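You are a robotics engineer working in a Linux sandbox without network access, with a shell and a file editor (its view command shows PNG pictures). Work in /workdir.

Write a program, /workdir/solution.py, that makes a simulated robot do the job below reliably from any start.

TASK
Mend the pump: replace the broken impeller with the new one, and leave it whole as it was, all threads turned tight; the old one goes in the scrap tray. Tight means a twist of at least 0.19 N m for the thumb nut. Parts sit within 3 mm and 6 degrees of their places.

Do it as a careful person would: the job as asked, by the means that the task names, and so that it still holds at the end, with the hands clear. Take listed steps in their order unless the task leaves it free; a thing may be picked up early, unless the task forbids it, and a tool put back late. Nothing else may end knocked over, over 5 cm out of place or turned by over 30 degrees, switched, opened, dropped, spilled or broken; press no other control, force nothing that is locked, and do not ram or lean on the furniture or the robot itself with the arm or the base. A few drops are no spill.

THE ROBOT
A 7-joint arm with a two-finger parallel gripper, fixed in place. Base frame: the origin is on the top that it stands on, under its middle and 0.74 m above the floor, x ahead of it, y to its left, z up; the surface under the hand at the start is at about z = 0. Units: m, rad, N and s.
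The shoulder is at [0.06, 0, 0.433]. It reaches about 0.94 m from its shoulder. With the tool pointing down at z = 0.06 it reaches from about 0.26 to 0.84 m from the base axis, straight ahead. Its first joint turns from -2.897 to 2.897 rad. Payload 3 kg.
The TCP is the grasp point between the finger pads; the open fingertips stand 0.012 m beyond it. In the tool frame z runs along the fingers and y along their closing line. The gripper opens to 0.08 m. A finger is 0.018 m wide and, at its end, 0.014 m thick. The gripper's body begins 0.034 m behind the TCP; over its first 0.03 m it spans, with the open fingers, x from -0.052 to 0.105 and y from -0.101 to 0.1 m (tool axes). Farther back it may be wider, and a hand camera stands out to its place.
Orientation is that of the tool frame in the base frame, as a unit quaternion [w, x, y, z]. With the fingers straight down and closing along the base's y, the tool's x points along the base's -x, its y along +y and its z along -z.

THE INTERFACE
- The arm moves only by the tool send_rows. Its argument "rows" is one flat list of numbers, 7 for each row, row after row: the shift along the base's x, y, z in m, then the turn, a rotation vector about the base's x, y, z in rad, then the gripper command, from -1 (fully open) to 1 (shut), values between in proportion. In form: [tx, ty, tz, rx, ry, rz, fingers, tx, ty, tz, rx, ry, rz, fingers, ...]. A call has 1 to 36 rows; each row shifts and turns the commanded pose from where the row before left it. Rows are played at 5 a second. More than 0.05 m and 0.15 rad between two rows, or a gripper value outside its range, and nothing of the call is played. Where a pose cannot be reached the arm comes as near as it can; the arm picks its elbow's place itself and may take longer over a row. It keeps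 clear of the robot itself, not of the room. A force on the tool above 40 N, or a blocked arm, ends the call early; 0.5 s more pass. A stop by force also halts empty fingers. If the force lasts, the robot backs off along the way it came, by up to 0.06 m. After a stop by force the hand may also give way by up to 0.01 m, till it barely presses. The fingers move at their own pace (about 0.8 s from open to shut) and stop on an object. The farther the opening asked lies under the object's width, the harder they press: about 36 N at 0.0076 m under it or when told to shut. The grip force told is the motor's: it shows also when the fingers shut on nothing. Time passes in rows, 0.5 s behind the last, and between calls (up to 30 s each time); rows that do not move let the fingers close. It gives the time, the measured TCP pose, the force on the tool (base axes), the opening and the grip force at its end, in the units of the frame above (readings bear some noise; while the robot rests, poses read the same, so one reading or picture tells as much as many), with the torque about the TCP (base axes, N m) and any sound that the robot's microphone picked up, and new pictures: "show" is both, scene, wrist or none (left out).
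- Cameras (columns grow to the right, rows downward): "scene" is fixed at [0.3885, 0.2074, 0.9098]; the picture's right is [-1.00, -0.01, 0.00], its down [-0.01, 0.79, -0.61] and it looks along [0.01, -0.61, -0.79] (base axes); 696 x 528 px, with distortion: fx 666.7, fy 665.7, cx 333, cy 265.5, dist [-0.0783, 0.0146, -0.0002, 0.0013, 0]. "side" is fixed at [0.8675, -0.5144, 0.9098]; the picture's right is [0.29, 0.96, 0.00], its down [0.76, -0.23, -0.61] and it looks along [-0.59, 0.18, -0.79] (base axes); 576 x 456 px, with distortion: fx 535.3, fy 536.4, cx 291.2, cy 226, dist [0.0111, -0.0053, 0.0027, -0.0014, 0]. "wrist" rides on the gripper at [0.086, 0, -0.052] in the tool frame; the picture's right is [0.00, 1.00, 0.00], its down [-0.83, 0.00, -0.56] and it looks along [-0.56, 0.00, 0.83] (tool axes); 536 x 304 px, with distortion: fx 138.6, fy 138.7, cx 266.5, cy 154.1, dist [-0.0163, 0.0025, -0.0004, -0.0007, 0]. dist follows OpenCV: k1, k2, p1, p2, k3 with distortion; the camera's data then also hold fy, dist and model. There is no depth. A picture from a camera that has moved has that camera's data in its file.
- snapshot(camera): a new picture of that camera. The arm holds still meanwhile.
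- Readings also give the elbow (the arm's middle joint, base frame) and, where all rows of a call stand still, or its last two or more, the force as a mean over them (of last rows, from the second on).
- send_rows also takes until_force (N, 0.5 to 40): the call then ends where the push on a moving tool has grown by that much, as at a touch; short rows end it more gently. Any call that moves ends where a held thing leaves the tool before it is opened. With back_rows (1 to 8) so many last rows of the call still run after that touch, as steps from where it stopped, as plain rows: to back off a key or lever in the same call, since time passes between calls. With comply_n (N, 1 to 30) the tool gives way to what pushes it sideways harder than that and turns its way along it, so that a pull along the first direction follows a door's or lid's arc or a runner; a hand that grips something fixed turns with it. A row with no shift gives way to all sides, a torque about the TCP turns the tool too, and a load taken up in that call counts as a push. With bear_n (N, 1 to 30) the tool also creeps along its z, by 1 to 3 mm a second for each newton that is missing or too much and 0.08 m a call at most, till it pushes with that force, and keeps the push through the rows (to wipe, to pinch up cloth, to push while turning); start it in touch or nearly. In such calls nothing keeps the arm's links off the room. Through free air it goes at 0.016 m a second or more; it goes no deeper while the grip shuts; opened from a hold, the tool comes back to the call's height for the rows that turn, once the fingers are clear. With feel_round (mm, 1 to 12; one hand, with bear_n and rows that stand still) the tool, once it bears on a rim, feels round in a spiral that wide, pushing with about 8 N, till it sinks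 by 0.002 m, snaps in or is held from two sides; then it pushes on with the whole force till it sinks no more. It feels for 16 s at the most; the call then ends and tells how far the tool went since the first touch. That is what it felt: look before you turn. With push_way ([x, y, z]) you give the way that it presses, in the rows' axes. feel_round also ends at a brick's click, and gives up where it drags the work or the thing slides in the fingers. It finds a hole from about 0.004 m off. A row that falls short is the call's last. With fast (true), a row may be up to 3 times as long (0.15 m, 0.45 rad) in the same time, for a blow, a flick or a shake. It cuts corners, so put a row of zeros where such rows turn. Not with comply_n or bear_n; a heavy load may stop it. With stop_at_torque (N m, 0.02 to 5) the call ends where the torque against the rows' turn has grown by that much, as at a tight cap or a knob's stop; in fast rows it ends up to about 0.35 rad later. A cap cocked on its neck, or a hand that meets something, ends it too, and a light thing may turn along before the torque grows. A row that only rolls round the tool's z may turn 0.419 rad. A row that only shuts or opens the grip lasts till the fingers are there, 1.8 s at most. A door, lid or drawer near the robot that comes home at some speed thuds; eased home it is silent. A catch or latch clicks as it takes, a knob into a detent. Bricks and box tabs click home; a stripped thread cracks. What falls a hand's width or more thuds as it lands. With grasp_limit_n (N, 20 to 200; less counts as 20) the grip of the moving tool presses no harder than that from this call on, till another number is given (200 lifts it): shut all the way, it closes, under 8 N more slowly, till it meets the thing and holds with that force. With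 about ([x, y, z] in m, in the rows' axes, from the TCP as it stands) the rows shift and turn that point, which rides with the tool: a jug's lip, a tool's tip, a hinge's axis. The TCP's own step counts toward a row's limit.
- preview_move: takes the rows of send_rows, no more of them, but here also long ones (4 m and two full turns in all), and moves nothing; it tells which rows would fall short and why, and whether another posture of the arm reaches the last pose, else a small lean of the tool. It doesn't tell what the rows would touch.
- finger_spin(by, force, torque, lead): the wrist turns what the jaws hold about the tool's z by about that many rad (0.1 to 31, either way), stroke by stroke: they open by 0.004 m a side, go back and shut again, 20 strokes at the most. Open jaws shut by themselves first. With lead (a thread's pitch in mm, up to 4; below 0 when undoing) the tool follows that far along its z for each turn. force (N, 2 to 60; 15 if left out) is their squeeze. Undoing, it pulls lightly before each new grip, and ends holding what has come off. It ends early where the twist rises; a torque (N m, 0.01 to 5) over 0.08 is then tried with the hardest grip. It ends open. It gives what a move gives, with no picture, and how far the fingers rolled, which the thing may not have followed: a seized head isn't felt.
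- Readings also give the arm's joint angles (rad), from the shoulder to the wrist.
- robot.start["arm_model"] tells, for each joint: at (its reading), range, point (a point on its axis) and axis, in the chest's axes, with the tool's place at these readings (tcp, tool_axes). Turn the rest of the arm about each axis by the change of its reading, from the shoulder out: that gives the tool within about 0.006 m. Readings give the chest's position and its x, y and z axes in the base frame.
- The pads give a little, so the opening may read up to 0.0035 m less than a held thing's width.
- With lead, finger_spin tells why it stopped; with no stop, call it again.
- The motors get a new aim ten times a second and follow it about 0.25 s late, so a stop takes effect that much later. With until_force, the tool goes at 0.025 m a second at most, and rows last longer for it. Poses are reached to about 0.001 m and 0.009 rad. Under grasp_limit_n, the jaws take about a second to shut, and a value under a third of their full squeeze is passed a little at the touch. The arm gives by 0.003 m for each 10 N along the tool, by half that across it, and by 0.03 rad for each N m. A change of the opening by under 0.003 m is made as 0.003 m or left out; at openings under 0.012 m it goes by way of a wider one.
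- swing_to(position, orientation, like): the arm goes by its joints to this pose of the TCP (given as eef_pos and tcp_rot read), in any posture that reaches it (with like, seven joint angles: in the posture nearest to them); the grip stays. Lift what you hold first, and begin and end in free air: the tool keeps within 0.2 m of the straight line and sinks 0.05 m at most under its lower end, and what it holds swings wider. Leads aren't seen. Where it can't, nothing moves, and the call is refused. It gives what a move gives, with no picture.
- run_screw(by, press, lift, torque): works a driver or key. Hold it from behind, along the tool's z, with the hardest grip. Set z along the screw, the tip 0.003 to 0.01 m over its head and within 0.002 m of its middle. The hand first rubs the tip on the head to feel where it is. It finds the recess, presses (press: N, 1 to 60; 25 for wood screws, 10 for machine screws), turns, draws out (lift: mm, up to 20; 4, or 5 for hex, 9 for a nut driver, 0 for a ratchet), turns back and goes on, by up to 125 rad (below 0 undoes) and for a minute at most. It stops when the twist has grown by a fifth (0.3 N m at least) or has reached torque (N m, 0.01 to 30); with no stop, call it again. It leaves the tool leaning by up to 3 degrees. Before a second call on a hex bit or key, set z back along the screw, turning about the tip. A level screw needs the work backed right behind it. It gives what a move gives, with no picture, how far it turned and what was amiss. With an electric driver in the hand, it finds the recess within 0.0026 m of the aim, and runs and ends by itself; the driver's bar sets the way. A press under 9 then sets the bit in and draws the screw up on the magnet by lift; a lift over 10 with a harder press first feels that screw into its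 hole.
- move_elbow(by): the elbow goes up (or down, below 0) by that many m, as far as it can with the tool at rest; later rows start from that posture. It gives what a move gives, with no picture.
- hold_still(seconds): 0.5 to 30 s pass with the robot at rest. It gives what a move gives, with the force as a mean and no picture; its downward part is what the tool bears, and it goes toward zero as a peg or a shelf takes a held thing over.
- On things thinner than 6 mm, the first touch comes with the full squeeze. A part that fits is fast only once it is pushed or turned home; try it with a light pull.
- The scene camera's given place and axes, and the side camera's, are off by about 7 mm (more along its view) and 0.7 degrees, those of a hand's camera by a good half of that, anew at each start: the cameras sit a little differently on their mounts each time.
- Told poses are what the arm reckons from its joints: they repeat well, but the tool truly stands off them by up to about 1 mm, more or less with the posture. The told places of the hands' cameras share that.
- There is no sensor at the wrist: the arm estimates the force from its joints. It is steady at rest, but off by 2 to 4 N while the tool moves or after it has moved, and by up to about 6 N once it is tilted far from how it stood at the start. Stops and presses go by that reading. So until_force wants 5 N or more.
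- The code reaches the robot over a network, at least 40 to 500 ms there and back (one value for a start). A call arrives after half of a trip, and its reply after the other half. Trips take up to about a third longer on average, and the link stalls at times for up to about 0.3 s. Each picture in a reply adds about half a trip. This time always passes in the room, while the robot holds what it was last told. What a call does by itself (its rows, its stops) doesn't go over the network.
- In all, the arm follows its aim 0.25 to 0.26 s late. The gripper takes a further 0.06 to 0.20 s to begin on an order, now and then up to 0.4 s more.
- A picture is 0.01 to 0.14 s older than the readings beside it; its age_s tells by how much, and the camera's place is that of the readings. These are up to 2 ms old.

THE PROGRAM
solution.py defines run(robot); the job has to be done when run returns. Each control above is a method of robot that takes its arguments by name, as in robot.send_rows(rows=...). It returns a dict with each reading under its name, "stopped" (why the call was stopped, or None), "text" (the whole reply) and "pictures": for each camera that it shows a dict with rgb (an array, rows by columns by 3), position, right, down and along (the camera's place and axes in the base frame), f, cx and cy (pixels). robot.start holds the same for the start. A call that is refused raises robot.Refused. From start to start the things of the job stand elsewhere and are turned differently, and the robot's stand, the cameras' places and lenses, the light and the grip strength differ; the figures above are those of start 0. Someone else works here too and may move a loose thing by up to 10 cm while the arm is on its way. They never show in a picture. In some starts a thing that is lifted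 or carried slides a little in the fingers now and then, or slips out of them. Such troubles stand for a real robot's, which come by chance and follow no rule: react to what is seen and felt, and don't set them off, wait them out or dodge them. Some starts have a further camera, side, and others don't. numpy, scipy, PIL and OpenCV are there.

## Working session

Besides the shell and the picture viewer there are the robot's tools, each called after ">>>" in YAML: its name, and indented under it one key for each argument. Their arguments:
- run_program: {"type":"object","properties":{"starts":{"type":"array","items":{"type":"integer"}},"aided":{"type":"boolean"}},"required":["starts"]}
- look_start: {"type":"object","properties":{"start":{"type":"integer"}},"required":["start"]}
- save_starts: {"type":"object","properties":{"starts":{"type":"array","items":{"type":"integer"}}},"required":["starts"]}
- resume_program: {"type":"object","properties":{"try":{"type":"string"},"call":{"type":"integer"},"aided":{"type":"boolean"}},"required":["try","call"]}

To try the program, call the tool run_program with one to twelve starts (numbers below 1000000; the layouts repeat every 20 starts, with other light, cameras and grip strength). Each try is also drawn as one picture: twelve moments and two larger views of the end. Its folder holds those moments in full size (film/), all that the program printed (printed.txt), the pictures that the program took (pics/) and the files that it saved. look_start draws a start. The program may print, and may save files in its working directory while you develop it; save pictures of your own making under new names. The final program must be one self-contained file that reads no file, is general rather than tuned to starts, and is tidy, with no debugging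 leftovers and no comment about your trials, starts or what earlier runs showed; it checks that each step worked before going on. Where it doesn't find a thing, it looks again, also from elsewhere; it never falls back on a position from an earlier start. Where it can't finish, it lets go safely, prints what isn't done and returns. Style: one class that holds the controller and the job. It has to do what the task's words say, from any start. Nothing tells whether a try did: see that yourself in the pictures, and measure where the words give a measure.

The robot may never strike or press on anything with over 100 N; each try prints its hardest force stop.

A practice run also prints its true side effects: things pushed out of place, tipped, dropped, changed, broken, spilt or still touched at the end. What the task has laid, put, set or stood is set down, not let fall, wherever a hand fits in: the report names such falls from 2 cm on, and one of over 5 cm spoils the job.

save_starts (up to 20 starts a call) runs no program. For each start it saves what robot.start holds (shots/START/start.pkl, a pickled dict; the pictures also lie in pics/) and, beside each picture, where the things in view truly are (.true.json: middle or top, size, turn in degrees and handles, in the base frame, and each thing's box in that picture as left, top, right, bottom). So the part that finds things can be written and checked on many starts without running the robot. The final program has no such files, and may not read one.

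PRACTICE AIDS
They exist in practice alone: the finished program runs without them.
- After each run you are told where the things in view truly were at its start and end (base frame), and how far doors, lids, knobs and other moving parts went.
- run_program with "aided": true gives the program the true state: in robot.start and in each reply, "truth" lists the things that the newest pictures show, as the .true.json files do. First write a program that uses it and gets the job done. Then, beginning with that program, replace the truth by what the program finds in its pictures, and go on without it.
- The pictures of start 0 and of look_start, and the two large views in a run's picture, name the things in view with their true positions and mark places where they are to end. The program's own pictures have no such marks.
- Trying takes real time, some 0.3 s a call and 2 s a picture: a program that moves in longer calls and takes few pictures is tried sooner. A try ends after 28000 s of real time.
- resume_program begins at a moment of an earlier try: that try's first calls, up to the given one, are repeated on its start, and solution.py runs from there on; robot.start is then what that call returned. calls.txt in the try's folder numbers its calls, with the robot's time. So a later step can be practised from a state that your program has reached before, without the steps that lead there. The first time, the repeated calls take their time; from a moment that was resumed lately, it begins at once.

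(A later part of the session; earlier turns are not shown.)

View /workdir/runs/015_start20/film.png

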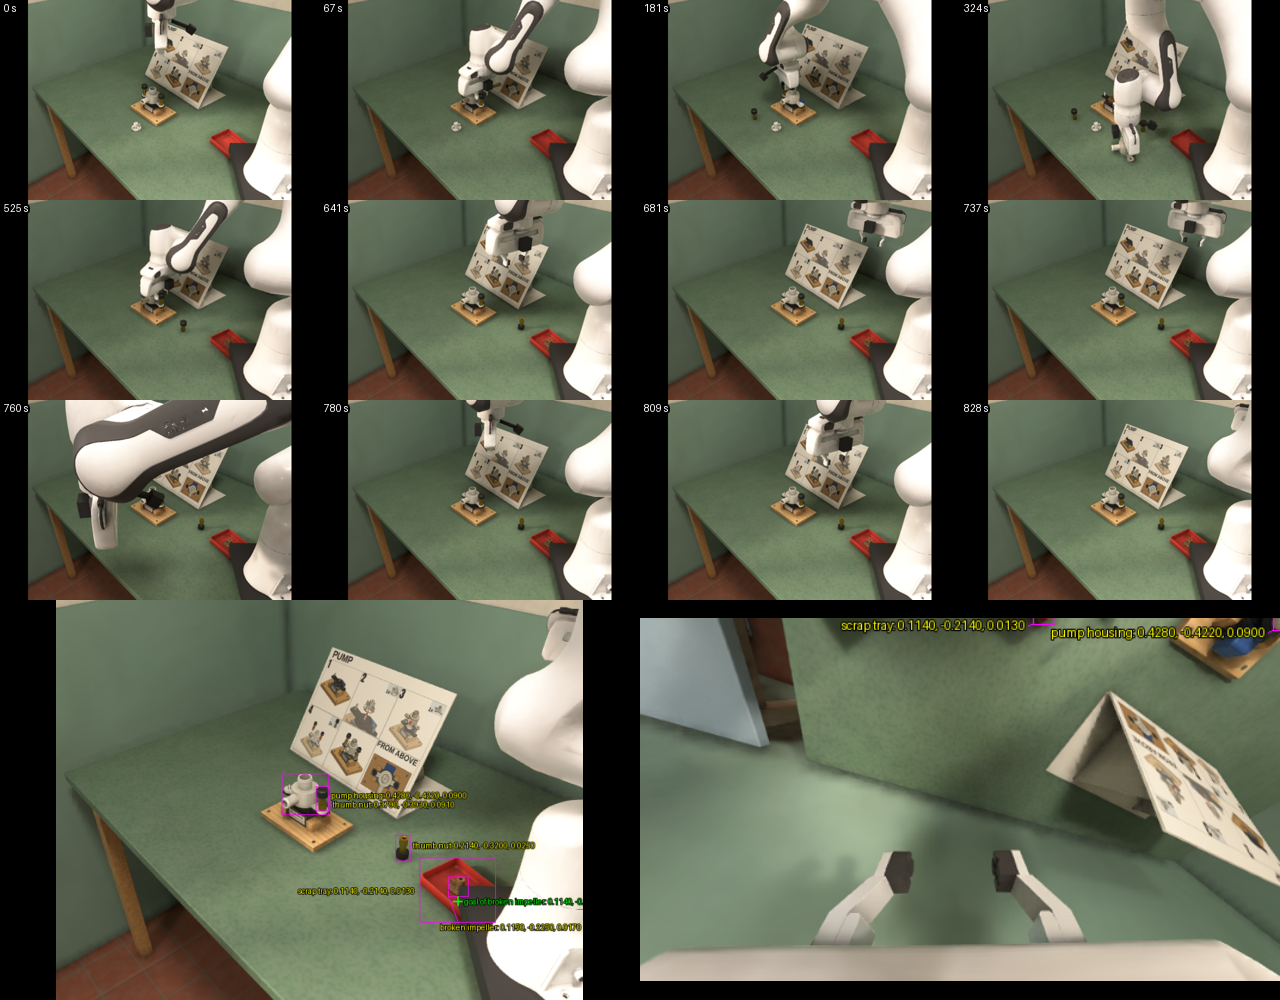

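```bash
cd /workdir; ls; cat build.sh; cat top.py
```

```text
ba.py
ba1.0.pkl
ba2.2.pkl
base.py
build.sh
col.py
ctl.py
data.py
data2.py
dev.py
job.py
mont.py
pics
runs
scene_mount.pkl
see.py
shots
solution.py
start0
t1.py
t2.py
t3.py
t4.py
t5.py
t6.py
t7.py
t8.py
t_common.py
top.py
v
vis.py
cat top.py ctl.py > job.py
if [ "$1" = final ]; then cp job.py solution.py; else cat job.py dev.py > solution.py; fi
python -c "import ast;ast.parse(open('solution.py').read())"; wc -l solution.py
"""Mends the pump: thumb nuts and housing off, broken impeller to the scrap tray, new one in, all back on and tight.

Things are modelled as sets of convex prisms. They are found in the pictures by colour, measured by their edges, and
fitted by touch. A stance of the hand is (x, y, z, yaw, pitch), with the fingers pointing down at pitch 0.
"""
from types import SimpleNamespace

import cv2
import numpy as np
from scipy.spatial.transform import Rotation

PI = np.pi

# Materials: log brightness, log(R/G) and log(B/G) against the bench top, then how far each may stray.
TOP, WHITE, BLACK, WOOD, RED, BRASS, BLUE, ANY = range(8)
TONES = np.array([
    [[-0.2, 0.01, 0.00], [1.5, 0.08, 0.13]],
    [[0.30, 0.18, 0.11], [1.0, 0.07, 0.16]],
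    [[-0.95, 0.16, 0.09], [0.7, 0.10, 0.19]],
    [[-0.1, 0.36, -0.16], [1.5, 0.13, 0.17]],
    [[-0.3, 1.05, 0.03], [1.5, 0.40, 0.22]],
    [[-0.6, 0.35, -0.75], [1.0, 0.28, 0.42]],
    [[-0.5, -0.12, 0.48], [1.0, 0.20, 0.25]]], np.float32)


def placed(x=0.0, y=0.0, z=0.0, yaw=0.0, pitch=0.0, roll=0.0):
    """The 4 x 4 pose with this origin and these angles."""
    pose = np.eye(4)
    pose[:3, :3] = Rotation.from_euler("ZYX", [yaw, pitch, roll]).as_matrix()
    pose[:3, 3] = x, y, z
    return pose


def apply(pose, points):
    return np.asarray(points) @ pose[:3, :3].T + pose[:3, 3]


def heading(pose):
    return np.arctan2(pose[1, 0], pose[0, 0])


def wrapped(angle, period=2 * PI):
    return (angle + period / 2) % period - period / 2


def prism(foot, head, material, smooth=False):
    """A convex solid between two polygons, which run counter-clockwise as seen from its head."""
    return np.array([foot, head], float), material, smooth


def disc(radius, z0, z1, material, x=0.0):
    ring = [(x + radius * np.cos(a), radius * np.sin(a)) for a in np.arange(20) * PI / 10]
    return prism([(*p, z0) for p in ring], [(*p, z1) for p in ring], material, True)


def block(x0, x1, y0, y1, z0, z1, material=ANY):
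    ring = [(x0, y0), (x1, y0), (x1, y1), (x0, y1)]
    return prism([(*p, z0) for p in ring], [(*p, z1) for p in ring], material)


def moved(pose, solids):
    return [(apply(pose, rings), material, smooth) for rings, material, smooth in solids]


def corners(solids):
    return np.vstack([rings.reshape(-1, 3) for rings, _, _ in solids])


def faces(rings):
    """Outward normals and offsets of a prism's faces: its sides, then its foot and its head."""
    foot, head = rings
    along = np.roll(foot, -1, 0) - foot
    axis = np.cross(along[0], along[1])
    normals = np.vstack([np.cross(along, head - foot), -axis, axis])
    normals /= np.linalg.norm(normals, axis=1)[:, None]
    return normals, np.sum(normals * np.vstack([foot, foot[0], head[0]]), 1)


def cast(eye, targets, solids, shrink=0.0):
    """How far each ray from the eye gets (1 is at its target) and the material that it meets."""
    rays = targets - eye
    depth, met = np.full(len(rays), np.inf), np.full(len(rays), TOP)
    for rings, material, _ in solids:
        normals, offsets = faces(rings)
        rate = rays @ normals.T + 1e-12
        t = (offsets - shrink - normals @ eye) / rate
        enter = np.where(rate < 0, t, 0).max(1)
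        hit = (enter < np.where(rate > 0, t, np.inf).min(1)) & (enter < depth)
        depth[hit], met[hit] = enter[hit], material
    return depth, met


def outline(eye, solids, spacing):
    """Evenly spaced points on the edges that face the eye, and the edges' directions there."""
    starts, ends = [], []
    for rings, _, smooth in solids:
        normals, offsets = faces(rings)
        front = normals @ eye > offsets
        side, before = front[:-2], np.roll(front[:-2], 1)
        upright = side != before if smooth else side | before
        starts += [rings[0][side | front[-2]], rings[1][side | front[-1]], rings[0][upright]]
        ends += [np.roll(rings[0], -1, 0)[side | front[-2]], np.roll(rings[1], -1, 0)[side | front[-1]], rings[1][upright]]
    starts, steps = np.vstack(starts), np.vstack(ends) - np.vstack(starts)
    lengths = np.linalg.norm(steps, axis=1)
    run = np.cumsum(lengths)
    at = np.arange(spacing / 2, run[-1], spacing)
    edge = np.searchsorted(run, at)
    ways = steps[edge] / lengths[edge, None]
    return starts[edge] + ways * (at - run[edge] + lengths[edge])[:, None], ways


def impeller(material, vanes):
    vane = [block(-0.0202, 0.0202, -0.0014, 0.0014, 0.0012, 0.0132, material)]
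    hub = [disc(0.0204, 0, 0.0012, material), disc(0.0076, 0.0012, 0.0243, material), disc(0.0031, 0.023, 0.0245, ANY)]
    return hub + [solid for yaw in vanes for solid in moved(placed(yaw=yaw), vane)]


def gripper(gap):
    """Fingers and body in the tool frame."""
    solids = [block(-0.034, 0.034, -0.104, 0.104, -0.11, -0.034)]
    tip = block(-0.0105, 0.0105, gap / 2 - 0.001, gap / 2 + 0.015, -0.008, 0.0125)
    root = block(-0.013, 0.013, gap / 2 + 0.002, gap / 2 + 0.03, -0.034, 0)
    finger = [tip, prism(root[0][0], tip[0][0], ANY)]
    return solids + finger + moved(placed(yaw=PI), finger)


# The things of the job. Each stands on its own z = 0; the pump's x runs through both studs.
STUD = 0.054
NUT = [disc(0.0086, 0, 0.034, BRASS), disc(0.0131, 0.034, 0.0483, BLACK)]
HOUSING = [disc(0.0293, 0, 0.035, WHITE), disc(0.0152, 0.035, 0.06, WHITE), disc(0.0119, 0.059, 0.0602, ANY),
           block(-STUD, STUD, -0.0088, 0.0088, 0, 0.0058, WHITE),
           disc(0.0121, 0, 0.006, WHITE, STUD), disc(0.0121, 0, 0.006, WHITE, -STUD),
           *moved(placed(z=0.0182, roll=PI / 2), [disc(0.0109, 0.026, 0.0572, WHITE)])]
MOTOR = [block(-0.0894, 0.0894, -0.0594, 0.0594, 0, 0.013, WOOD), block(-0.033, 0.033, -0.027, 0.027, 0.013, 0.045),
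         block(-0.021, 0.021, 0.027, 0.051, 0.018, 0.042, BLUE), disc(0.0322, 0.045, 0.06, BLACK),
         block(-0.065, 0.065, -0.0114, 0.0114, 0.054, 0.0598, BLACK)]
NEW_IMPELLER, OLD_IMPELLER = impeller(WHITE, (0, PI / 2)), impeller(WOOD, (0,))
PUMP = MOTOR + moved(placed(z=0.06), HOUSING) + moved(placed(STUD, 0, 0.066), NUT) + moved(placed(-STUD, 0, 0.066), NUT)
TRAY = [block(-0.0635, 0.0635, -0.049, 0.049, 0, 0.0245, RED)]
LEAFLET = moved(placed(y=-0.076, roll=-0.521), [block(-0.21, 0.21, -0.001, 0.001, 0, 0.303, WHITE)])


def make_view(picture, hand=(), mount=np.eye(4)):
    """A picture with its camera, how like each material its pixels are, and which of them the hand leaves open."""
    rgb = picture["rgb"].astype(np.float32) + 8
    logs = cv2.GaussianBlur(np.log(rgb), (0, 0), 0.6)
    tone = np.dstack([logs.mean(2), logs[..., 0] - logs[..., 1], logs[..., 2] - logs[..., 1]])
    tone -= np.median(tone[(tone[..., 1] < 0) & (tone[..., 1] + tone[..., 2] < -0.26)], 0)
    likeness = np.array([1 / (1 + np.sum(((tone - middle) / width) ** 2, 2) ** 3) for middle, width in TONES])
    likeness /= likeness.sum(0) - np.minimum(likeness[WHITE], likeness[BLACK]) + 0.05
    camera = np.eye(4)
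    camera[:3] = np.transpose([picture[key] for key in ("right", "down", "along", "position")])
    camera[:3, :3] = Rotation.from_matrix(camera[:3, :3]).as_matrix()
    camera = camera @ mount
    focal, middle = np.array([picture["f"], picture.get("fy", picture["f"])]), np.array([picture["cx"], picture["cy"]])
    grid = (np.dstack(np.indices(rgb.shape[:2])[::-1])[::2, ::2] + 0.5 - middle) / focal
    depth, _ = cast(camera[:3, 3], apply(camera, np.insert(grid.reshape(-1, 2), 2, 1, 1)), hand)
    unhidden = cv2.resize(np.isinf(depth).reshape(grid.shape[:2]).astype(np.float32), rgb.shape[1::-1])
    return dict(camera=camera, focal=focal, middle=middle, dist=picture.get("dist", np.zeros(5)),
                rgb=cv2.GaussianBlur(rgb, (0, 0), 0.6), likeness=likeness * unhidden, open=unhidden)


def project(view, points):
    local = (points - view["camera"][:3, 3]) @ view["camera"][:3, :3]
    x, y = np.moveaxis(local[..., :2] / np.maximum(local[..., 2:], 1e-4), -1, 0)
    k1, k2, p1, p2, k3 = view["dist"]
    r2 = np.minimum(x * x + y * y, 1.3 * np.sum((view["middle"] / view["focal"]) ** 2))
    radial = 1 + r2 * (k1 + r2 * (k2 + r2 * k3))
    u = x * radial + 2 * p1 * np.clip(x * y, -r2, r2) + p2 * (r2 + 2 * np.minimum(x * x, r2))
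    v = y * radial + 2 * p2 * np.clip(x * y, -r2, r2) + p1 * (r2 + 2 * np.minimum(y * y, r2))
    return np.stack([u, v], -1) * view["focal"] + view["middle"]


def sample(image, pixels):
    """The image at a two-dimensional array of pixels; 0 outside it."""
    return cv2.remap(image, np.clip(pixels, -99, 9999).astype(np.float32), None, cv2.INTER_LINEAR)


def in_sight(view, points, solids):
    """Which points lie in the picture, clear of the hand and not behind these solids."""
    depth, _ = cast(view["camera"][:3, 3], points, solids, 1e-4)
    return (depth > 1) & (sample(view["open"], project(view, points)[None])[0] > 0.9)


def edges(view, solids, others, reach):
    """Visible edge points of the solids, their normals in the picture, where the picture has them, and how clearly."""
    eye = view["camera"][:3, 3]
    points, ways = outline(eye, solids, 1.5 * np.linalg.norm(corners(solids).mean(0) - eye) / view["focal"][0])
    seen = in_sight(view, points, [*solids, *others])
    points, ways = points[seen], ways[seen]
    pixels = project(view, points)
    if not len(points):
        return points, pixels, pixels, np.zeros(0)
    normals = (project(view, points + 1e-4 * ways) - pixels)[:, ::-1] * (1, -1)
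    normals /= np.linalg.norm(normals, axis=1)[:, None] + 1e-12
    steps = np.arange(-reach - 1, reach + 1.1, 0.25)
    lines = pixels[:, None] + normals[:, None] * steps[:, None]
    across, unhidden = sample(view["rgb"], lines), sample(view["open"], lines) > 0.9
    change = (across[:, 6:] - across[:, :-6]) / across.mean((1, 2))[:, None, None]
    slope = np.linalg.norm(change - 0.7 * change.mean(2, keepdims=True), axis=2) / 0.15
    before, here, after, steps = slope[:, :-2], slope[:, 1:-1], slope[:, 2:], steps[4:-4]
    clarity = np.minimum(here, 1) * (here >= np.maximum(before, after)) * unhidden[:, 8:] * unhidden[:, :-8]
    best = np.arange(len(points)), np.argmax(clarity * np.exp(-(steps / reach) ** 2), 1)
    between = (before - after)[best] / np.minimum((before - 2 * here + after)[best], -1e-6)
    return points, normals, pixels + normals * (steps[best[1]] + 0.125 * np.clip(between, -1, 1))[:, None], clarity[best]


def fit(views, solids, pose_of, spread, reaches=(3, 2, 1.5, 1.5), others=(), mount_of=lambda p: np.eye(4)):
    """Lays the solids' edges on the pictures'. Gives the parameters, each held near 0 by its spread, and the share that fits."""
    p = np.zeros(len(spread))

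    def remounted(q):
        return [{**view, "camera": view["camera"] @ mount_of(q)} for view in views]

    def misses(q):
        step = pose_of(q) @ np.linalg.inv(pose_of(p))
        return np.concatenate([np.sum((project(view, apply(step, points)) - seen) * normals, 1)
                               for view, (points, normals, seen, _) in zip(remounted(q), found)])

    for reach in reaches:
        found = [edges(view, moved(pose_of(p), solids), others, reach) for view in remounted(p)]
        clarity = np.concatenate([match[3] for match in found])
        if len(clarity) < 20:
            return p, 0.0
        miss = left = misses(p)
        slopes = np.transpose([misses(p + 0.01 * step) - miss for step in np.diag(spread)]) / 0.01
        for _ in range(5):
            weighted = slopes.T * clarity / (1 + (left / (0.3 * reach)) ** 2)
            change = -np.linalg.solve(weighted @ slopes + 3 * np.eye(len(p)), weighted @ miss + 3 * p / spread)
            left = miss + slopes @ change
        p = p + change * spread
    return p, float(np.mean(clarity / (1 + (left / 0.7) ** 2)))


def extent(solids):
    return np.ptp(corners(solids), axis=0).max()


def match(views, solids, size, shifts=np.zeros((1, 3))):
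    """How well the colours on both sides of the solids' edges agree with them, from 0 to 1, for each shift."""
    sums, counts, wanted = np.zeros((ANY, len(shifts))), np.zeros((ANY, len(shifts))), np.zeros(ANY)
    for view in views:
        eye = view["camera"][:3, 3]
        points, ways = outline(eye, solids, size / 14)
        across = np.cross(points - eye, ways)
        across *= size / (np.linalg.norm(across, axis=1)[:, None] + 1e-12)
        points = np.vstack([points + across * step for step in (-0.1, -0.04, 0.04, 0.1)])
        _, materials = cast(eye, points, solids)
        for material in set(materials) - {ANY}:
            pixels = project(view, points[materials == material] + shifts[:, None])
            sums[material] += sample(view["likeness"][material], pixels).sum(1)
            counts[material] += sample(view["open"], pixels).sum(1)
            wanted[material] += pixels.shape[1]
    shares = (sums + 0.02 * wanted[:, None] + 0.02) / (0.8 * counts + 0.22 * wanted[:, None] + 1)
    weights = np.sqrt(wanted[1:]) + 1e-6
    return shares[TOP] ** 0.4 * np.exp(0.6 * weights @ np.log(shares[1:]) / weights.sum())


def sweep(views, solids, place, span, yaws):
    """The best colour match within span of a place and among these yaws, as (score, x, y, yaw)."""
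    ticks = np.linspace(-span, span, 9)
    shifts = np.array([(x, y, 0) for x in ticks for y in ticks])
    found = []
    for yaw in yaws:
        scores = match(views, moved(placed(*place, 0, yaw), solids), extent(solids), shifts)
        found.append((scores.max(), *(place + shifts[scores.argmax(), :2]), yaw))
    return max(found)


def blobs(view, solids, material, others=(), count=5):
    """The places on the bench where a patch of this material and about this size has bare top round it."""
    cell = 0.004
    ticks = np.arange(-0.9, 0.9, cell)
    x, y = np.meshgrid(ticks, ticks)
    height = np.mean(corners([solid for solid in solids if solid[1] == material])[:, 2])
    pixels = project(view, np.dstack([x, y, np.full_like(x, height)]))
    inner, outer = int(0.5 * extent(solids) / cell) | 1, int(1.3 * extent(solids) / cell + 6) | 1
    patch, top = (sample(view["likeness"][m], pixels) for m in (material, TOP))
    score = cv2.blur(patch, (inner, inner)) * cv2.blur(top, (outer, outer)) ** 2 * (np.abs(np.hypot(x, y) - 0.52) < 0.38)
    peaks = np.argwhere((score == cv2.dilate(score, np.ones((2 * inner + 1,) * 2))) & (score > 0.03))
    places = ticks[peaks[np.argsort(-score[tuple(peaks.T)]), ::-1]]
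    return places[in_sight(view, np.insert(places, 2, height, 1), others)][:count] if len(places) else []


def settle(views, solids, period, places, others=(), keep=5):
    """Looks for the solids, standing on the bench near each place. Gives (score, pose) for the likeliest, best first."""
    size, found = extent(solids), []
    yaws = np.arange(0, period - 1e-6, PI / 12) if period else np.zeros(1)
    for _, x, y, yaw in sorted((sweep(views, solids, place, 0.3 * size, yaws) for place in places), reverse=True)[:keep]:
        _, x, y, yaw = sweep(views, solids, np.array((x, y)), 0.12 * size, yaw + PI / 36 * np.arange(-3, 4) if period else yaws)
        wide = min(round(0.04 * size * views[0]["focal"][0] / np.linalg.norm(views[0]["camera"][:3, 3] - (x, y, 0))), 6)
        fits = []
        for turn in yaws if period < PI else [0.0]:
            def pose_of(p):
                return placed(x + p[0], y + p[1], 0, yaw + turn + p[2] * bool(period))
            p, share = fit(views, solids, pose_of, (size / 10, size / 10, 0.1), (max(3, 2 * wide), max(2, wide), 2, 1.5, 1.5), others)
            fits.append((share, pose_of(p)))
        share, pose = max(fits, key=lambda entry: entry[0])
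        found.append((share * match(views, moved(pose, solids), size)[0], pose))
    return sorted(found, key=lambda entry: -entry[0])
```

```bash
cd /workdir; cat ctl.py; cat dev.py
```

```text
# The arm and the room that it needs.
SHOULDER = np.array([0.06, 0.0, 0.433])
ROBOT = [block(-0.21, 0.14, -0.13, 0.22, 0, 0.1), disc(0.085, 0.1, 0.5, ANY, SHOULDER[0])]
HIGH = 0.34
ROLL_RANGE = np.radians([80, 370])
SHUT = 0.0
TIGHT = 0.3
PITCH = 0.001


def up(height):
    return np.array([0, 0, height, 0, 0])


def bearing(place):
    return np.arctan2(place[1] - SHOULDER[1], place[0] - SHOULDER[0])


def lean(place):
    """The outward lean that keeps the wrist far enough from the shoulder where the hand works near the base."""
    angles = np.arange(0, 0.7, 0.005)
    out = np.linalg.norm(place[:2] - SHOULDER[:2]) + 0.207 * np.sin(angles) - 0.088 * np.cos(angles)
    rise = place[2] + 0.207 * np.cos(angles) + 0.088 * np.sin(angles) - SHOULDER[2]
    angle = angles[np.argmax(np.minimum(np.hypot(out, rise), 0.228))]
    return placed(yaw=bearing(place), pitch=angle) @ placed(yaw=-bearing(place))


def tool_pose(stance):
    return placed(*stance[:3]) @ lean(stance) @ placed(yaw=stance[3], roll=PI) @ placed(pitch=stance[4])


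def stance_of(pose):
    yaw = np.arctan2(pose[0, 1], -pose[1, 1])
    return np.array([*pose[:3, 3], yaw, np.arctan2(pose[:2, 2] @ (np.cos(yaw), np.sin(yaw)), -pose[2, 2])])


def between(start, end, step):
    """Stances from start, which is left out, to end, at most step and 0.12 rad apart."""
    count = max(np.linalg.norm((end - start)[:3]) / step, np.linalg.norm((end - start)[3:]) / 0.12, 1)
    return list(np.linspace(start, end, int(np.ceil(count)) + 1)[1:])


def hand_points(gap):
    """Points that fill the hand, its two cameras and the wrist, in the tool frame."""
    boxes = [(-0.033, 0.033, -0.102, 0.102, -0.11, -0.034), (-0.052, -0.033, -0.025, 0.025, -0.09, -0.034),
             (0.033, 0.105, -0.022, 0.022, -0.1, -0.034), (-0.07, 0.07, -0.07, 0.07, -0.2, -0.11)]
    for side in (-1, 1):
        boxes += [(-0.009, 0.009, side * gap / 2, side * (gap / 2 + 0.014), -0.008, 0.012),
                  (-0.012, 0.012, side * gap / 2, side * (gap / 2 + 0.026), -0.034, -0.018)]
    grids = [np.meshgrid(*(np.linspace(a, b, int(abs(b - a) / 0.016) + 2) for a, b in np.reshape(box, (3, 2)))) for box in boxes]
    return np.vstack([np.reshape(grid, (3, -1)).T for grid in grids])


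def distance(points, solids):
    """How far each point is from the nearest solid, at least; below 0 inside one."""
    return np.min([(points @ normals.T - offsets).max(-1) for normals, offsets in (faces(solid[0]) for solid in solids)], 0)


def thing(name, solids, material, period, enough, bulk=(), **traits):
    """period: the turn after which it looks the same (0: any); enough: the score from which it counts as seen."""
    return SimpleNamespace(name=name, solids=solids, material=material, period=period, enough=enough, bulk=list(bulk) or solids,
                           pose=None, fitted=False, **traits)


class PumpMender:
    """The controller and the job. A RuntimeError is a mishap, after which the step is tried anew."""

    def __init__(self, robot):
        self.robot = robot
        self.reading = robot.start
        self.opening = 0.08
        self.mounts = {camera: np.eye(4) for camera in robot.start["pictures"]}
        self.held, self.in_hand = None, None
        pins = [disc(0.003, 0.06, 0.082, ANY, x) for x in (-STUD, 0, STUD)]
        self.pump = thing("pump", PUMP, WOOD, 2 * PI, 0.22, MOTOR + pins)
        self.tray = thing("scrap tray", TRAY, RED, PI, 0.3)
        side = np.array([(-0.21, -0.076, 0), (-0.21, 0.12, 0), (-0.21, 0.076, 0.264)])
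        self.leaflet = thing("leaflet", LEAFLET, WHITE, 2 * PI, 0.15, [prism(side, side + (0.42, 0, 0), ANY)])
        # grip: the TCP's height over the part's foot; seat: its place on the pump; rest and mouth: the heights of its
        # foot where it comes to rest when it is slid on, and where it is clear of what it slides onto.
        self.nuts = [thing("thumb nut", NUT, BRASS, 0, 0.3, grip=0.048, width=0.025, seat=placed(x, 0, 0.066), rest=0.072, mouth=0.078)
                     for x in (STUD, -STUD)]
        self.housing = thing("housing", HOUSING, WHITE, 2 * PI, 0.3, grip=0.0325, width=0.058, seat=placed(z=0.06), rest=0.06, mouth=0.09)
        on_shaft = dict(grip=0.0285, width=0.014, seat=placed(z=0.064), rest=0.064, mouth=0.082)
        self.old = thing("broken impeller", OLD_IMPELLER, WOOD, PI, 0.25, **on_shaft)
        self.new = thing("new impeller", NEW_IMPELLER, WHITE, PI / 2, 0.33, **on_shaft)
        self.things = [self.pump, self.tray, self.leaflet, *self.nuts, self.housing, self.old, self.new]

    # Moving

    @property
    def tool(self):
        pose = placed(*self.reading["eef_pos"])
        pose[:3, :3] = Rotation.from_quat(np.roll(self.reading["tcp_rot"], -1)).as_matrix()
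        return pose

    @property
    def stance(self):
        """The measured stance; the last joint tells which full turn its yaw is in."""
        place = self.tool[:3, 3]
        stance = stance_of(lean(place).T @ self.tool)
        rough = bearing(place) + PI - self.reading["joint angles"][6]
        return np.array([*place, rough + wrapped(stance[3] - rough), stance[4]])

    def send(self, steps, **options):
        """Plays steps of shift and turn with the present opening. Tells whether the call was stopped."""
        rows = [float(value) for step in steps for value in (*step, 1 - self.opening / 0.04)]
        self.reading = self.robot.send_rows(rows=rows, **options)
        if self.held and self.reading["finger_gap"] < 0.5 * self.held.width:
            part, self.held = self.held, None
            raise RuntimeError(f"the {part.name} slipped out of the fingers")
        return bool(self.reading["stopped"])

    def grip(self, opening):
        self.opening = opening
        self.send([np.zeros(6)])

    def move(self, *stances, step=0.035, **options):
        """Goes straight from stance to stance. With until_force it tells whether it touched; any other stop is a mishap."""
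        ends = [self.stance, *stances]
        poses = [tool_pose(stance) for start, end in zip(ends, ends[1:]) for stance in between(start, end, step)]
        while poses:
            steps, last = [], self.tool
            while poses and len(steps) < 34:
                turn = Rotation.from_matrix(poses[0][:3, :3] @ last[:3, :3].T).as_rotvec()
                parts = int(np.linalg.norm(turn) / 0.145) + 1
                steps += [np.r_[poses[0][:3, 3] - last[:3, 3], turn] / parts] * parts
                last = poses.pop(0)
            if self.send(steps, **options):
                if "until_force" in options:
                    return True
                raise RuntimeError(f"the arm was stopped: {self.reading['stopped']}")
        return False

    def roll(self, angle):
        count = int(abs(angle) / 0.41) + 1
        return self.send([(0, 0, 0, 0, 0, angle / count)] * count)

    def lower(self, stance):
        """Feels its way down to a stance, and tells how far above it the hand has come to bear on something."""
        for _ in range(4):
            before = self.stance[2]
            if not self.move(stance, step=0.003, until_force=6) or before - self.stance[2] < 0.003:
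                break
        return self.stance[2] - stance[2]

    def around(self, *but):
        """The solids of all things whose place is known, except these and what is in the hand."""
        known = [each for each in self.things if each.pose is not None and not any(each is one for one in (*but, self.held))]
        return ROBOT + [solid for each in known for solid in moved(each.pose, each.bulk)]

    def clearance(self, stances, *but):
        points = hand_points(self.held.width if self.held else self.opening)
        if self.held:
            points = np.vstack([points, apply(self.in_hand, corners(self.held.solids))])
        return distance(np.vstack([apply(tool_pose(stance), points) for stance in stances]), self.around(*but)).min()

    def travel(self, goal):
        """Goes to a stance: up no higher than it takes to pass clear of everything, across, and down."""
        start = self.stance
        for height in np.arange(max(start[2], goal[2]), max(start[2], goal[2], HIGH) + 0.02, 0.015):
            first, last = (stance + up(height - stance[2]) for stance in (start, goal))
            if self.clearance([first, *between(first, last, 0.015)]) > 0.012:
                break
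        self.move(*[stance for stance, end in ((first, start), (last, goal)) if stance[2] > end[2]], goal)

    @staticmethod
    def stances(pose, in_hand, period):
        """All stances within the wrist's range that put a part, held like this, at this pose or one that looks the same."""
        found = []
        for turn in np.arange(0, 2 * PI - 1e-6, period or PI / 12):
            stance = stance_of(pose @ placed(yaw=turn) @ np.linalg.inv(in_hand))
            low, high = bearing(stance) + ROLL_RANGE
            stance[3] = low + (stance[3] - low) % (2 * PI)
            found += [stance] * bool(stance[3] <= high)
        return found

    def roomiest(self, stances, *but):
        """Of these stances the one with room for the hand that needs the least turning."""
        if not stances:
            raise RuntimeError("the wrist cannot turn that far")
        rooms = np.array([self.clearance([stance, stance + up(0.03)], *but) for stance in stances])
        turns = [abs(stance[3] - self.stance[3]) + 2 * abs(stance[3] - bearing(stance) - ROLL_RANGE.mean()) for stance in stances]
        best = np.argmax(np.minimum(rooms, 0.025) - 0.0003 * np.array(turns))
        if rooms[best] < 0.001:
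            raise RuntimeError("there is no room for the hand")
        return stances[best]

    # Seeing

    def look(self, camera="wrist"):
        picture = self.robot.snapshot(camera=camera)["pictures"][camera]
        hand = moved(self.tool, gripper(self.reading["finger_gap"]))
        return make_view(picture, hand, self.mounts[camera])

    def spot(self, wanted, view, places=None):
        """(score, pose) for the likeliest places of a thing that stands on the bench in this view."""
        others = self.around(wanted) if self.pump.pose is not None and wanted is not self.pump else ROBOT
        places = blobs(view, wanted.solids, wanted.material, others) if places is None else places
        return [entry for entry in settle([view], wanted.solids, wanted.period, places, others) if entry[0] >= wanted.enough]

    def recheck(self, wanted):
        """Measures a thing anew with the hand camera; tells whether it is still about where it was."""
        found = self.spot(wanted, self.look(), [wanted.pose[:2, 3]])
        if found:
            wanted.pose = found[0][1]
        return bool(found)

    def lookouts(self):
        """Moves the hand from one high point of view to the next, beginning where it is."""
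        yield
        middle = self.stance if self.pump.pose is None else self.pump.pose[:3, 3]
        for swing, reach, roll in ((0, 0.45, 4.0), (0.55, 0.42, 2.3), (-0.55, 0.42, 5.5), (0, 0.62, 3.1), (0, 0.33, 6.2), (1.1, 0.42, 3.1), (-1.1, 0.42, 3.1)):
            angle = np.clip(bearing(middle) + swing, -2.4, 2.4)
            self.travel(np.array([*SHOULDER[:2] + reach * np.array([np.cos(angle), np.sin(angle)]), HIGH, angle + roll, 0]))
            yield

    def search(self, wanted, wrong=()):
        """Finds a thing with any camera, from elsewhere too if need be, leaving out places that have proved wrong."""
        wanted.pose = None
        for _ in self.lookouts():
            found = [entry for camera in self.mounts for entry in self.spot(wanted, self.look(camera))
                     if all(np.linalg.norm(entry[1][:2, 3] - place) > 0.02 for place in wrong)]
            if found:
                wanted.pose = max(found, key=lambda entry: entry[0])[1]
                return
        raise RuntimeError(f"the {wanted.name} is nowhere to be seen")

    def approach(self, wanted, stance_for):
        """Brings the hand to stance_for() at a thing, which the hand camera must then confirm."""
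        wrong = []
        for attempt in range(6):
            if wanted.pose is None:
                self.search(wanted, wrong[1:])
            self.travel(stance_for())
            if self.recheck(wanted):
                return
            wrong.append(wanted.pose[:2, 3])
            wanted.pose = None
        raise RuntimeError(f"the {wanted.name} is not where it seemed to be")

    def over_pump(self, height, roll):
        return np.array([*self.pump.pose[:2, 3], height, bearing(self.pump.pose[:3, 3]) + roll, 0])

    def survey(self):
        """Finds the pump, measures it and the hand camera's mount from all round, then finds the other things."""
        self.move(self.stance + up(max(HIGH - self.stance[2], 0)))
        self.approach(self.pump, lambda: self.over_pump(HIGH, PI))
        fixed = {camera: self.look(camera) for camera in self.mounts if camera != "wrist"}
        views = [self.look()]
        for height, roll in ((0.15, PI / 2), (0.15, PI), (0.15, 1.5 * PI), (0.15, 2 * PI), (0.24, 1.5 * PI)):
            self.move(self.over_pump(height, roll))
            views.append(self.look())
        rough = self.pump.pose

        def pose_of(p):
            return rough @ placed(p[0], p[1], 0, p[2])

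        def mount_of(p):
            return placed(*p[3:])

        spread = (0.01, 0.01, 0.05, 0.005, 0.005, 0.005, 0.007, 0.007, 0.007)
        p, share = fit(views, PUMP, pose_of, spread, (12, 10, 8, 6, 4, 3, 2, 2, 1.5, 1.5), mount_of=mount_of)
        if share < 0.45:
            raise RuntimeError("the pump could not be measured")
        self.pump.pose = pose_of(p)
        self.mounts["wrist"] = self.mounts["wrist"] @ mount_of(p)
        views = [{**view, "camera": view["camera"] @ mount_of(p)} for view in views[::5]]
        for part in (*self.nuts, self.housing, self.old):
            part.pose, part.fitted = self.pump.pose @ part.seat, True
        for camera, view in fixed.items():
            for _, seen in self.spot(self.pump, view, [self.pump.pose[:2, 3]]):
                shift = placed(*(self.pump.pose - seen)[:3, 3] @ view["camera"][:3, :3])
                self.mounts[camera], view["camera"] = self.mounts[camera] @ shift, view["camera"] @ shift
        ring = self.pump.pose[:2, 3] + 0.32 * np.array([(np.cos(a), np.sin(a)) for a in np.arange(12) * PI / 6])
        score, self.leaflet.pose = settle([*views, *fixed.values()], LEAFLET, 2 * PI, ring, keep=3)[0]
        if score < self.leaflet.enough:
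            self.leaflet.pose = None
        self.search(self.tray)
        self.search(self.new)

    def feel_in_hand(self):
        """Measures how the held part sits in the fingers now."""
        tool, before = self.tool, self.in_hand

        def pose_of(p):
            return tool @ placed(p[0], p[1], p[2], 0, p[3]) @ before @ placed(yaw=p[4] * bool(self.held.period))

        p, share = fit([self.look()], self.held.solids, pose_of, (0.003, 0.0005, 0.001, 0.03, 0.03), (6, 4, 3, 2, 1.5, 1.5))
        if share > 0.35:
            self.in_hand = np.linalg.inv(tool) @ pose_of(p * (1, 0, 1, abs(p[3]) > 0.025, 1))

    def free_place(self, part):
        """A bare place on the bench near the pump, well away from its edge and from all else."""
        cell, room = 0.01, extent(part.solids) / 2 + 0.045
        ticks = np.arange(-0.4, 0.4, cell)
        grid = np.dstack(np.meshgrid(ticks, ticks, [0.0])) + self.pump.pose[:3, 3]
        for _ in self.lookouts():
            views = [self.look(camera) for camera in self.mounts]
            bare = np.max([cv2.blur(sample(view["likeness"][TOP], project(view, grid)), (2, 2)) for view in views], 0) > 0.3
            free = cell * cv2.distanceTransform((bare & (distance(grid, self.around()) > 0.005)).astype(np.uint8), cv2.DIST_L2, 5)
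            away = np.linalg.norm(grid - self.pump.pose[:3, 3], axis=2)
            reach = np.linalg.norm((grid - SHOULDER)[..., :2], axis=2)
            usable = (free > room) & (away > 0.16) & (away < 0.3) & (reach > 0.33) & (reach < 0.72)
            if self.leaflet.pose is not None:
                usable &= distance(grid, moved(self.leaflet.pose, self.leaflet.bulk)) > 0.12
            if usable.any():
                return grid[usable][np.argmax((np.minimum(free, room + 0.02) - 0.3 * away)[usable])]
        raise RuntimeError(f"there is no free place for the {part.name}")

    # Handling

    def grips(self, part):
        """The stances in which a standing part can be gripped: the housing along its ears, the others any way round."""
        square = np.linalg.inv(placed(z=part.grip, yaw=PI / 2, roll=PI))
        stances = self.stances(part.pose, square, PI if part is self.housing else 0)
        seat = self.pump.pose @ part.seat
        return [s for s in stances if self.stances(seat, np.linalg.inv(tool_pose(s)) @ part.pose, part.period)] or stances

    def close_on(self, part):
        self.grip(SHUT)
        if abs(self.reading["finger_gap"] - part.width) > 0.003:
            self.grip(part.width + 0.02)
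            raise RuntimeError(f"the fingers did not close on the {part.name}")
        self.held, self.in_hand = part, np.linalg.inv(self.tool) @ part.pose
        self.in_hand[1, 3] = 0

    def lift(self, height):
        """Draws the held part gently up and away from where it stood."""
        part = self.held
        if self.move(self.stance + up(height), step=0.005, until_force=15):
            raise RuntimeError(f"the {part.name} is stuck")
        part.pose, part.fitted = None, False

    def let_go(self):
        part, self.held = self.held, None
        part.pose = self.tool @ self.in_hand
        self.grip(part.width + 0.016)
        self.move(self.stance + up(0.045), step=0.015)

    def pick_up(self, part):
        """Takes a part from the bench, with a last look before the fingers close, since it may be moved meanwhile."""
        self.opening = min(part.width + 0.024, 0.08)
        self.approach(part, lambda: self.roomiest(self.grips(part), part) + up(0.045))
        stance = self.roomiest(self.grips(part), part)
        self.travel(stance + up(0.045))
        self.move(stance + up(0.03))
        if self.lower(stance) > 0.003 or not self.recheck(part) or np.linalg.norm(part.pose[:2, 3] - stance[:2]) > 0.004:
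            part.pose = None
            raise RuntimeError(f"the {part.name} is no longer between the fingers")
        self.close_on(part)
        self.lift(0.02)

    def reach_fitted(self, part):
        self.opening = part.width + 0.015
        stance = self.roomiest(self.grips(part), part, self.pump, self.housing)
        self.travel(stance + up(0.045))
        self.move(stance + up(0.03))
        if self.lower(stance) > 0.003:
            raise RuntimeError(f"something is in the way of the {part.name}")

    def twist(self, nut, angle, turns):
        """Grips a nut that stands so many turns above its seat, and turns it; above 0 undoes it. The fingers stay shut."""
        place = (self.pump.pose @ nut.seat)[:3, 3] + (0, 0, PITCH * turns)
        low, high = bearing(place) + ROLL_RANGE
        if not low <= self.stance[3] + angle <= high:
            self.roll((low if angle > 0 else high) - self.stance[3])
        nut.pose = placed(*place)
        self.move(np.array([*place, self.stance[3], 0]) + up(nut.grip))
        self.close_on(nut)
        self.roll(angle)

    def ease(self, nut):
        """Opens the fingers round a nut, and tells how much twist that took off the wrist."""
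        loaded, self.held = self.reading["wrist_torque"][2], None
        self.grip(nut.width + 0.01)
        return abs(loaded - self.reading["wrist_torque"][2])

    def unscrew(self, nut):
        stroke = np.ptp(ROLL_RANGE) - 0.15
        for turns in np.arange(0, 14, stroke / (2 * PI)):
            self.twist(nut, stroke, min(turns + 0.5, 6.5))
            before = self.stance
            if turns > 5 and not self.move(before + up(0.006), step=0.002, until_force=8):
                return
            self.move(before)
            self.ease(nut)
        raise RuntimeError("the thumb nut does not come off")

    def screw_down(self, nut):
        """Runs a nut down in long strokes, then in short ones until it has twice borne more than the twist asked for."""
        turns, tight = (nut.rest - nut.seat[2, 3]) / PITCH, 0
        self.ease(nut)
        while tight < 2:
            if turns < -5:
                raise RuntimeError("the thumb nut does not get tight")
            stroke = 0.5 if tight else np.ptp(ROLL_RANGE) - 0.15 if turns > 0.6 else 1.6
            turns -= stroke / (2 * PI)
            self.twist(nut, -stroke, max(turns, 0))
            tight += self.ease(nut) > TIGHT
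        self.move(self.stance + up(0.04))

    def take(self, part):
        """Gets a part into the hand, from the pump or from the bench."""
        if self.held is part:
            return
        if not part.fitted:
            return self.pick_up(part)
        self.reach_fitted(part)
        if part.solids is NUT:
            self.unscrew(part)
        else:
            self.close_on(part)
        self.lift(part.mouth + 0.012 - (self.tool @ self.in_hand)[2, 3])

    def set_down(self, stance):
        self.move(stance + up(0.012))
        self.lower(stance - up(0.008))
        self.let_go()

    def put_aside(self, part):
        self.take(part)
        self.feel_in_hand()
        place = self.free_place(part)
        stance = self.roomiest(self.stances(placed(*place), self.in_hand, 0))
        self.travel(stance + up(0.02))
        self.set_down(stance)
        if not self.recheck(part):
            part.pose = None
            raise RuntimeError(f"the {part.name} does not stand where it was put")

    def scrap(self, part):
        def in_tray():
            out = bearing(self.tray.pose[:3, 3])
            pose = placed(0.008 * np.cos(out), 0.008 * np.sin(out), 0.004) @ self.tray.pose
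            return self.roomiest(self.stances(pose, self.in_hand, 0), self.tray)

        self.take(part)
        self.approach(self.tray, lambda: in_tray() + up(0.08))
        self.approach(self.tray, lambda: in_tray() + up(0.04))
        self.set_down(in_tray())

    def slide_on(self, part):
        """Lowers the held part onto its stud or shaft, feeling round for it if it does not go on at once."""
        seat = self.pump.pose @ placed(z=part.rest - part.seat[2, 3]) @ part.seat
        above = up(part.mouth + 0.01 - part.rest)
        self.travel(self.roomiest(self.stances(seat, self.in_hand, part.period), self.pump, self.housing) + above)
        for _ in range(3):
            self.feel_in_hand()
            stance = min(self.stances(seat, self.in_hand, part.period), key=lambda s: abs(s[3] - self.stance[3]))
            self.move(stance + above)
            if self.lower(stance - up(0.004)) > 0.007:
                self.send([np.zeros(6)] * 3, bear_n=8, feel_round=4)
                self.lower(self.stance + up(stance[2] - 0.004 - self.stance[2]))
            if self.stance[2] < stance[2] + 0.003:
                return
            self.move(self.stance + up(stance[2] + above[2] - self.stance[2]), step=0.01)
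        self.put_aside(part)
        raise RuntimeError(f"the {part.name} does not go on")

    def refit(self, part):
        self.take(part)
        self.slide_on(part)
        part.fitted = True
        if part.solids is NUT:
            self.screw_down(part)
        else:
            self.let_go()
        part.pose = self.pump.pose @ part.seat

    def back_off(self):
        """After a mishap: lets go of what is fast on the pump, and gets the hand up."""
        if self.held and self.held.fitted:
            self.let_go()
        self.move(self.stance + up(max(0.16 - self.stance[2], 0.01)), step=0.02)

    def mend(self):
        steps = [(self.survey,), *((self.put_aside, part) for part in (*self.nuts, self.housing)), (self.scrap, self.old),
                 *((self.refit, part) for part in (self.new, self.housing, *self.nuts))]
        for step, *parts in steps:
            for _ in range(5):
                try:
                    step(*parts)
                    break
                except RuntimeError as mishap:
                    print(f"Trying again: {mishap}.")
                    self.back_off()
            else:
                print("Not done")
                return
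        self.travel(self.over_pump(0.15, 1.5 * PI))
        self.look()
        self.travel(self.over_pump(0.3, 1.5 * PI))


def run(robot):
    PumpMender(robot).mend()


# ---- development harness ----
import pickle as _pk, traceback as _tb, os as _os, time as _time
RESUME = None
_log = open('log.txt', 'w'); _os.makedirs('snaps', exist_ok=True)
def _w(*a): print(*a, file=_log, flush=True)
_SKIP=('time_s','eef_pos','tcp_rot','wrist_','finger_','joint ang','elbow','chest','joints allow','mean force')
class _Proxy:
    def __init__(s, r): s.r=r; s.start=r.start; s.Refused=r.Refused; s.n=0; s.m=None; s.truth=None; s.last=r.start
    def __getattr__(s, name):
        f=getattr(s.r,name)
        def call(**kw):
            r=f(**kw); s.n+=1
            if name=='snapshot':
                cam=kw['camera']; m=s.m; s.truth=r.get('truth')
                p=dict(r['pictures'][cam]); p['rgb']=cv2.imencode('.png',p['rgb'])[1]
                _pk.dump(dict(cam=cam,pic=p,p=s.last['eef_pos'],q=s.last['tcp_rot'],gap=s.last['finger_gap'],truth=s.truth,mount=m.mounts[cam],held=m.held and m.held.name,in_hand=m.in_hand,
                              poses=[t.pose for t in m.things]),open(f'snaps/{s.n}.pkl','wb'))
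                _w(f'#{s.n} snap {cam}')
                if s.truth and m.held:
                    for t in s.truth:
                        if t['name'].split()[-1]==m.held.name.split()[-1] and np.linalg.norm(np.subtract(t['centre'],s.last['eef_pos']))<.04:
                            _w('      true in hand',(apply(np.linalg.inv(m.tool),t['centre'])*1e3).round(0),'tilt',t['tilt'])
            elif 'eef_pos' in r:
                s.last=r; old=s.m.reading; s.m.reading=r; st=s.m.stance; s.m.reading=old
                o={k:v for k,v in kw.items() if k!='rows'}
                _w(f"#{s.n} {name[:4]}{len(kw.get('rows',[]))//7} {o or ''} t={r['time_s']} p={r['eef_pos']} y={np.degrees(st[3]):.0f} pi={np.degrees(st[4]):.0f} q={np.round(r['joint angles'],1)[[2,3,6]]} F={r['wrist_force']} Tz={r['wrist_torque'][2]} gap={r['finger_gap']}",
                   '|'.join(l for l in r['text'].split('\n') if not l.startswith(_SKIP))[:260])
            return r
        return call
def _fmt(P): return None if P is None else f"({P[0,3]:.4f},{P[1,3]:.4f},{P[2,3]:.4f},{np.degrees(heading(P)):.1f})"
_settle=settle
def settle(views,solids,*a,**k):
    r=_settle(views,solids,*a,**k); _w('      settle',len(solids),[f'{e[0]:.2f}{_fmt(e[1])}' for e in r[:3]]); return r
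_fit=fit
def fit(views,solids,pose_of,spread,*a,**k):
    r=_fit(views,solids,pose_of,spread,*a,**k)
    if len(spread)!=3: _w('      fit',(r[0]*1e3).round(1),round(r[1],2))
    return r
def _trace(name):
    f=getattr(PumpMender,name)
    def g(self,*a,**k):
        tag=name+' '+' '.join(x.name for x in a if hasattr(x,'name'))
        _w('>',tag)
        if name in ('put_aside','scrap','refit','back_off','inspect'):
            _pk.dump({k:v for k,v in self.__dict__.items() if k!='robot'},open(f'snaps/state{self.robot.n}.pkl','wb'))
        try: r=f(self,*a,**k)
        except RuntimeError as e: _w('!',tag,e); raise
        if name in ('ease','free_place'): _w('      =',np.round(r,3))
        return r
    setattr(PumpMender,name,g)
for _n in 'survey put_aside scrap refit back_off search pick_up unscrew screw_down slide_on free_place ease inspect stand_up'.split():
    if hasattr(PumpMender,_n): _trace(_n)
def run(robot):
    p=_Proxy(robot); m=PumpMender(p); p.m=m
    try:
        m.mend()
    except Exception:
        _w(_tb.format_exc()); print(_tb.format_exc()[-700:])
    _w('END',[(t.name,_fmt(t.pose)) for t in m.things],'cpu',_time.process_time())
```

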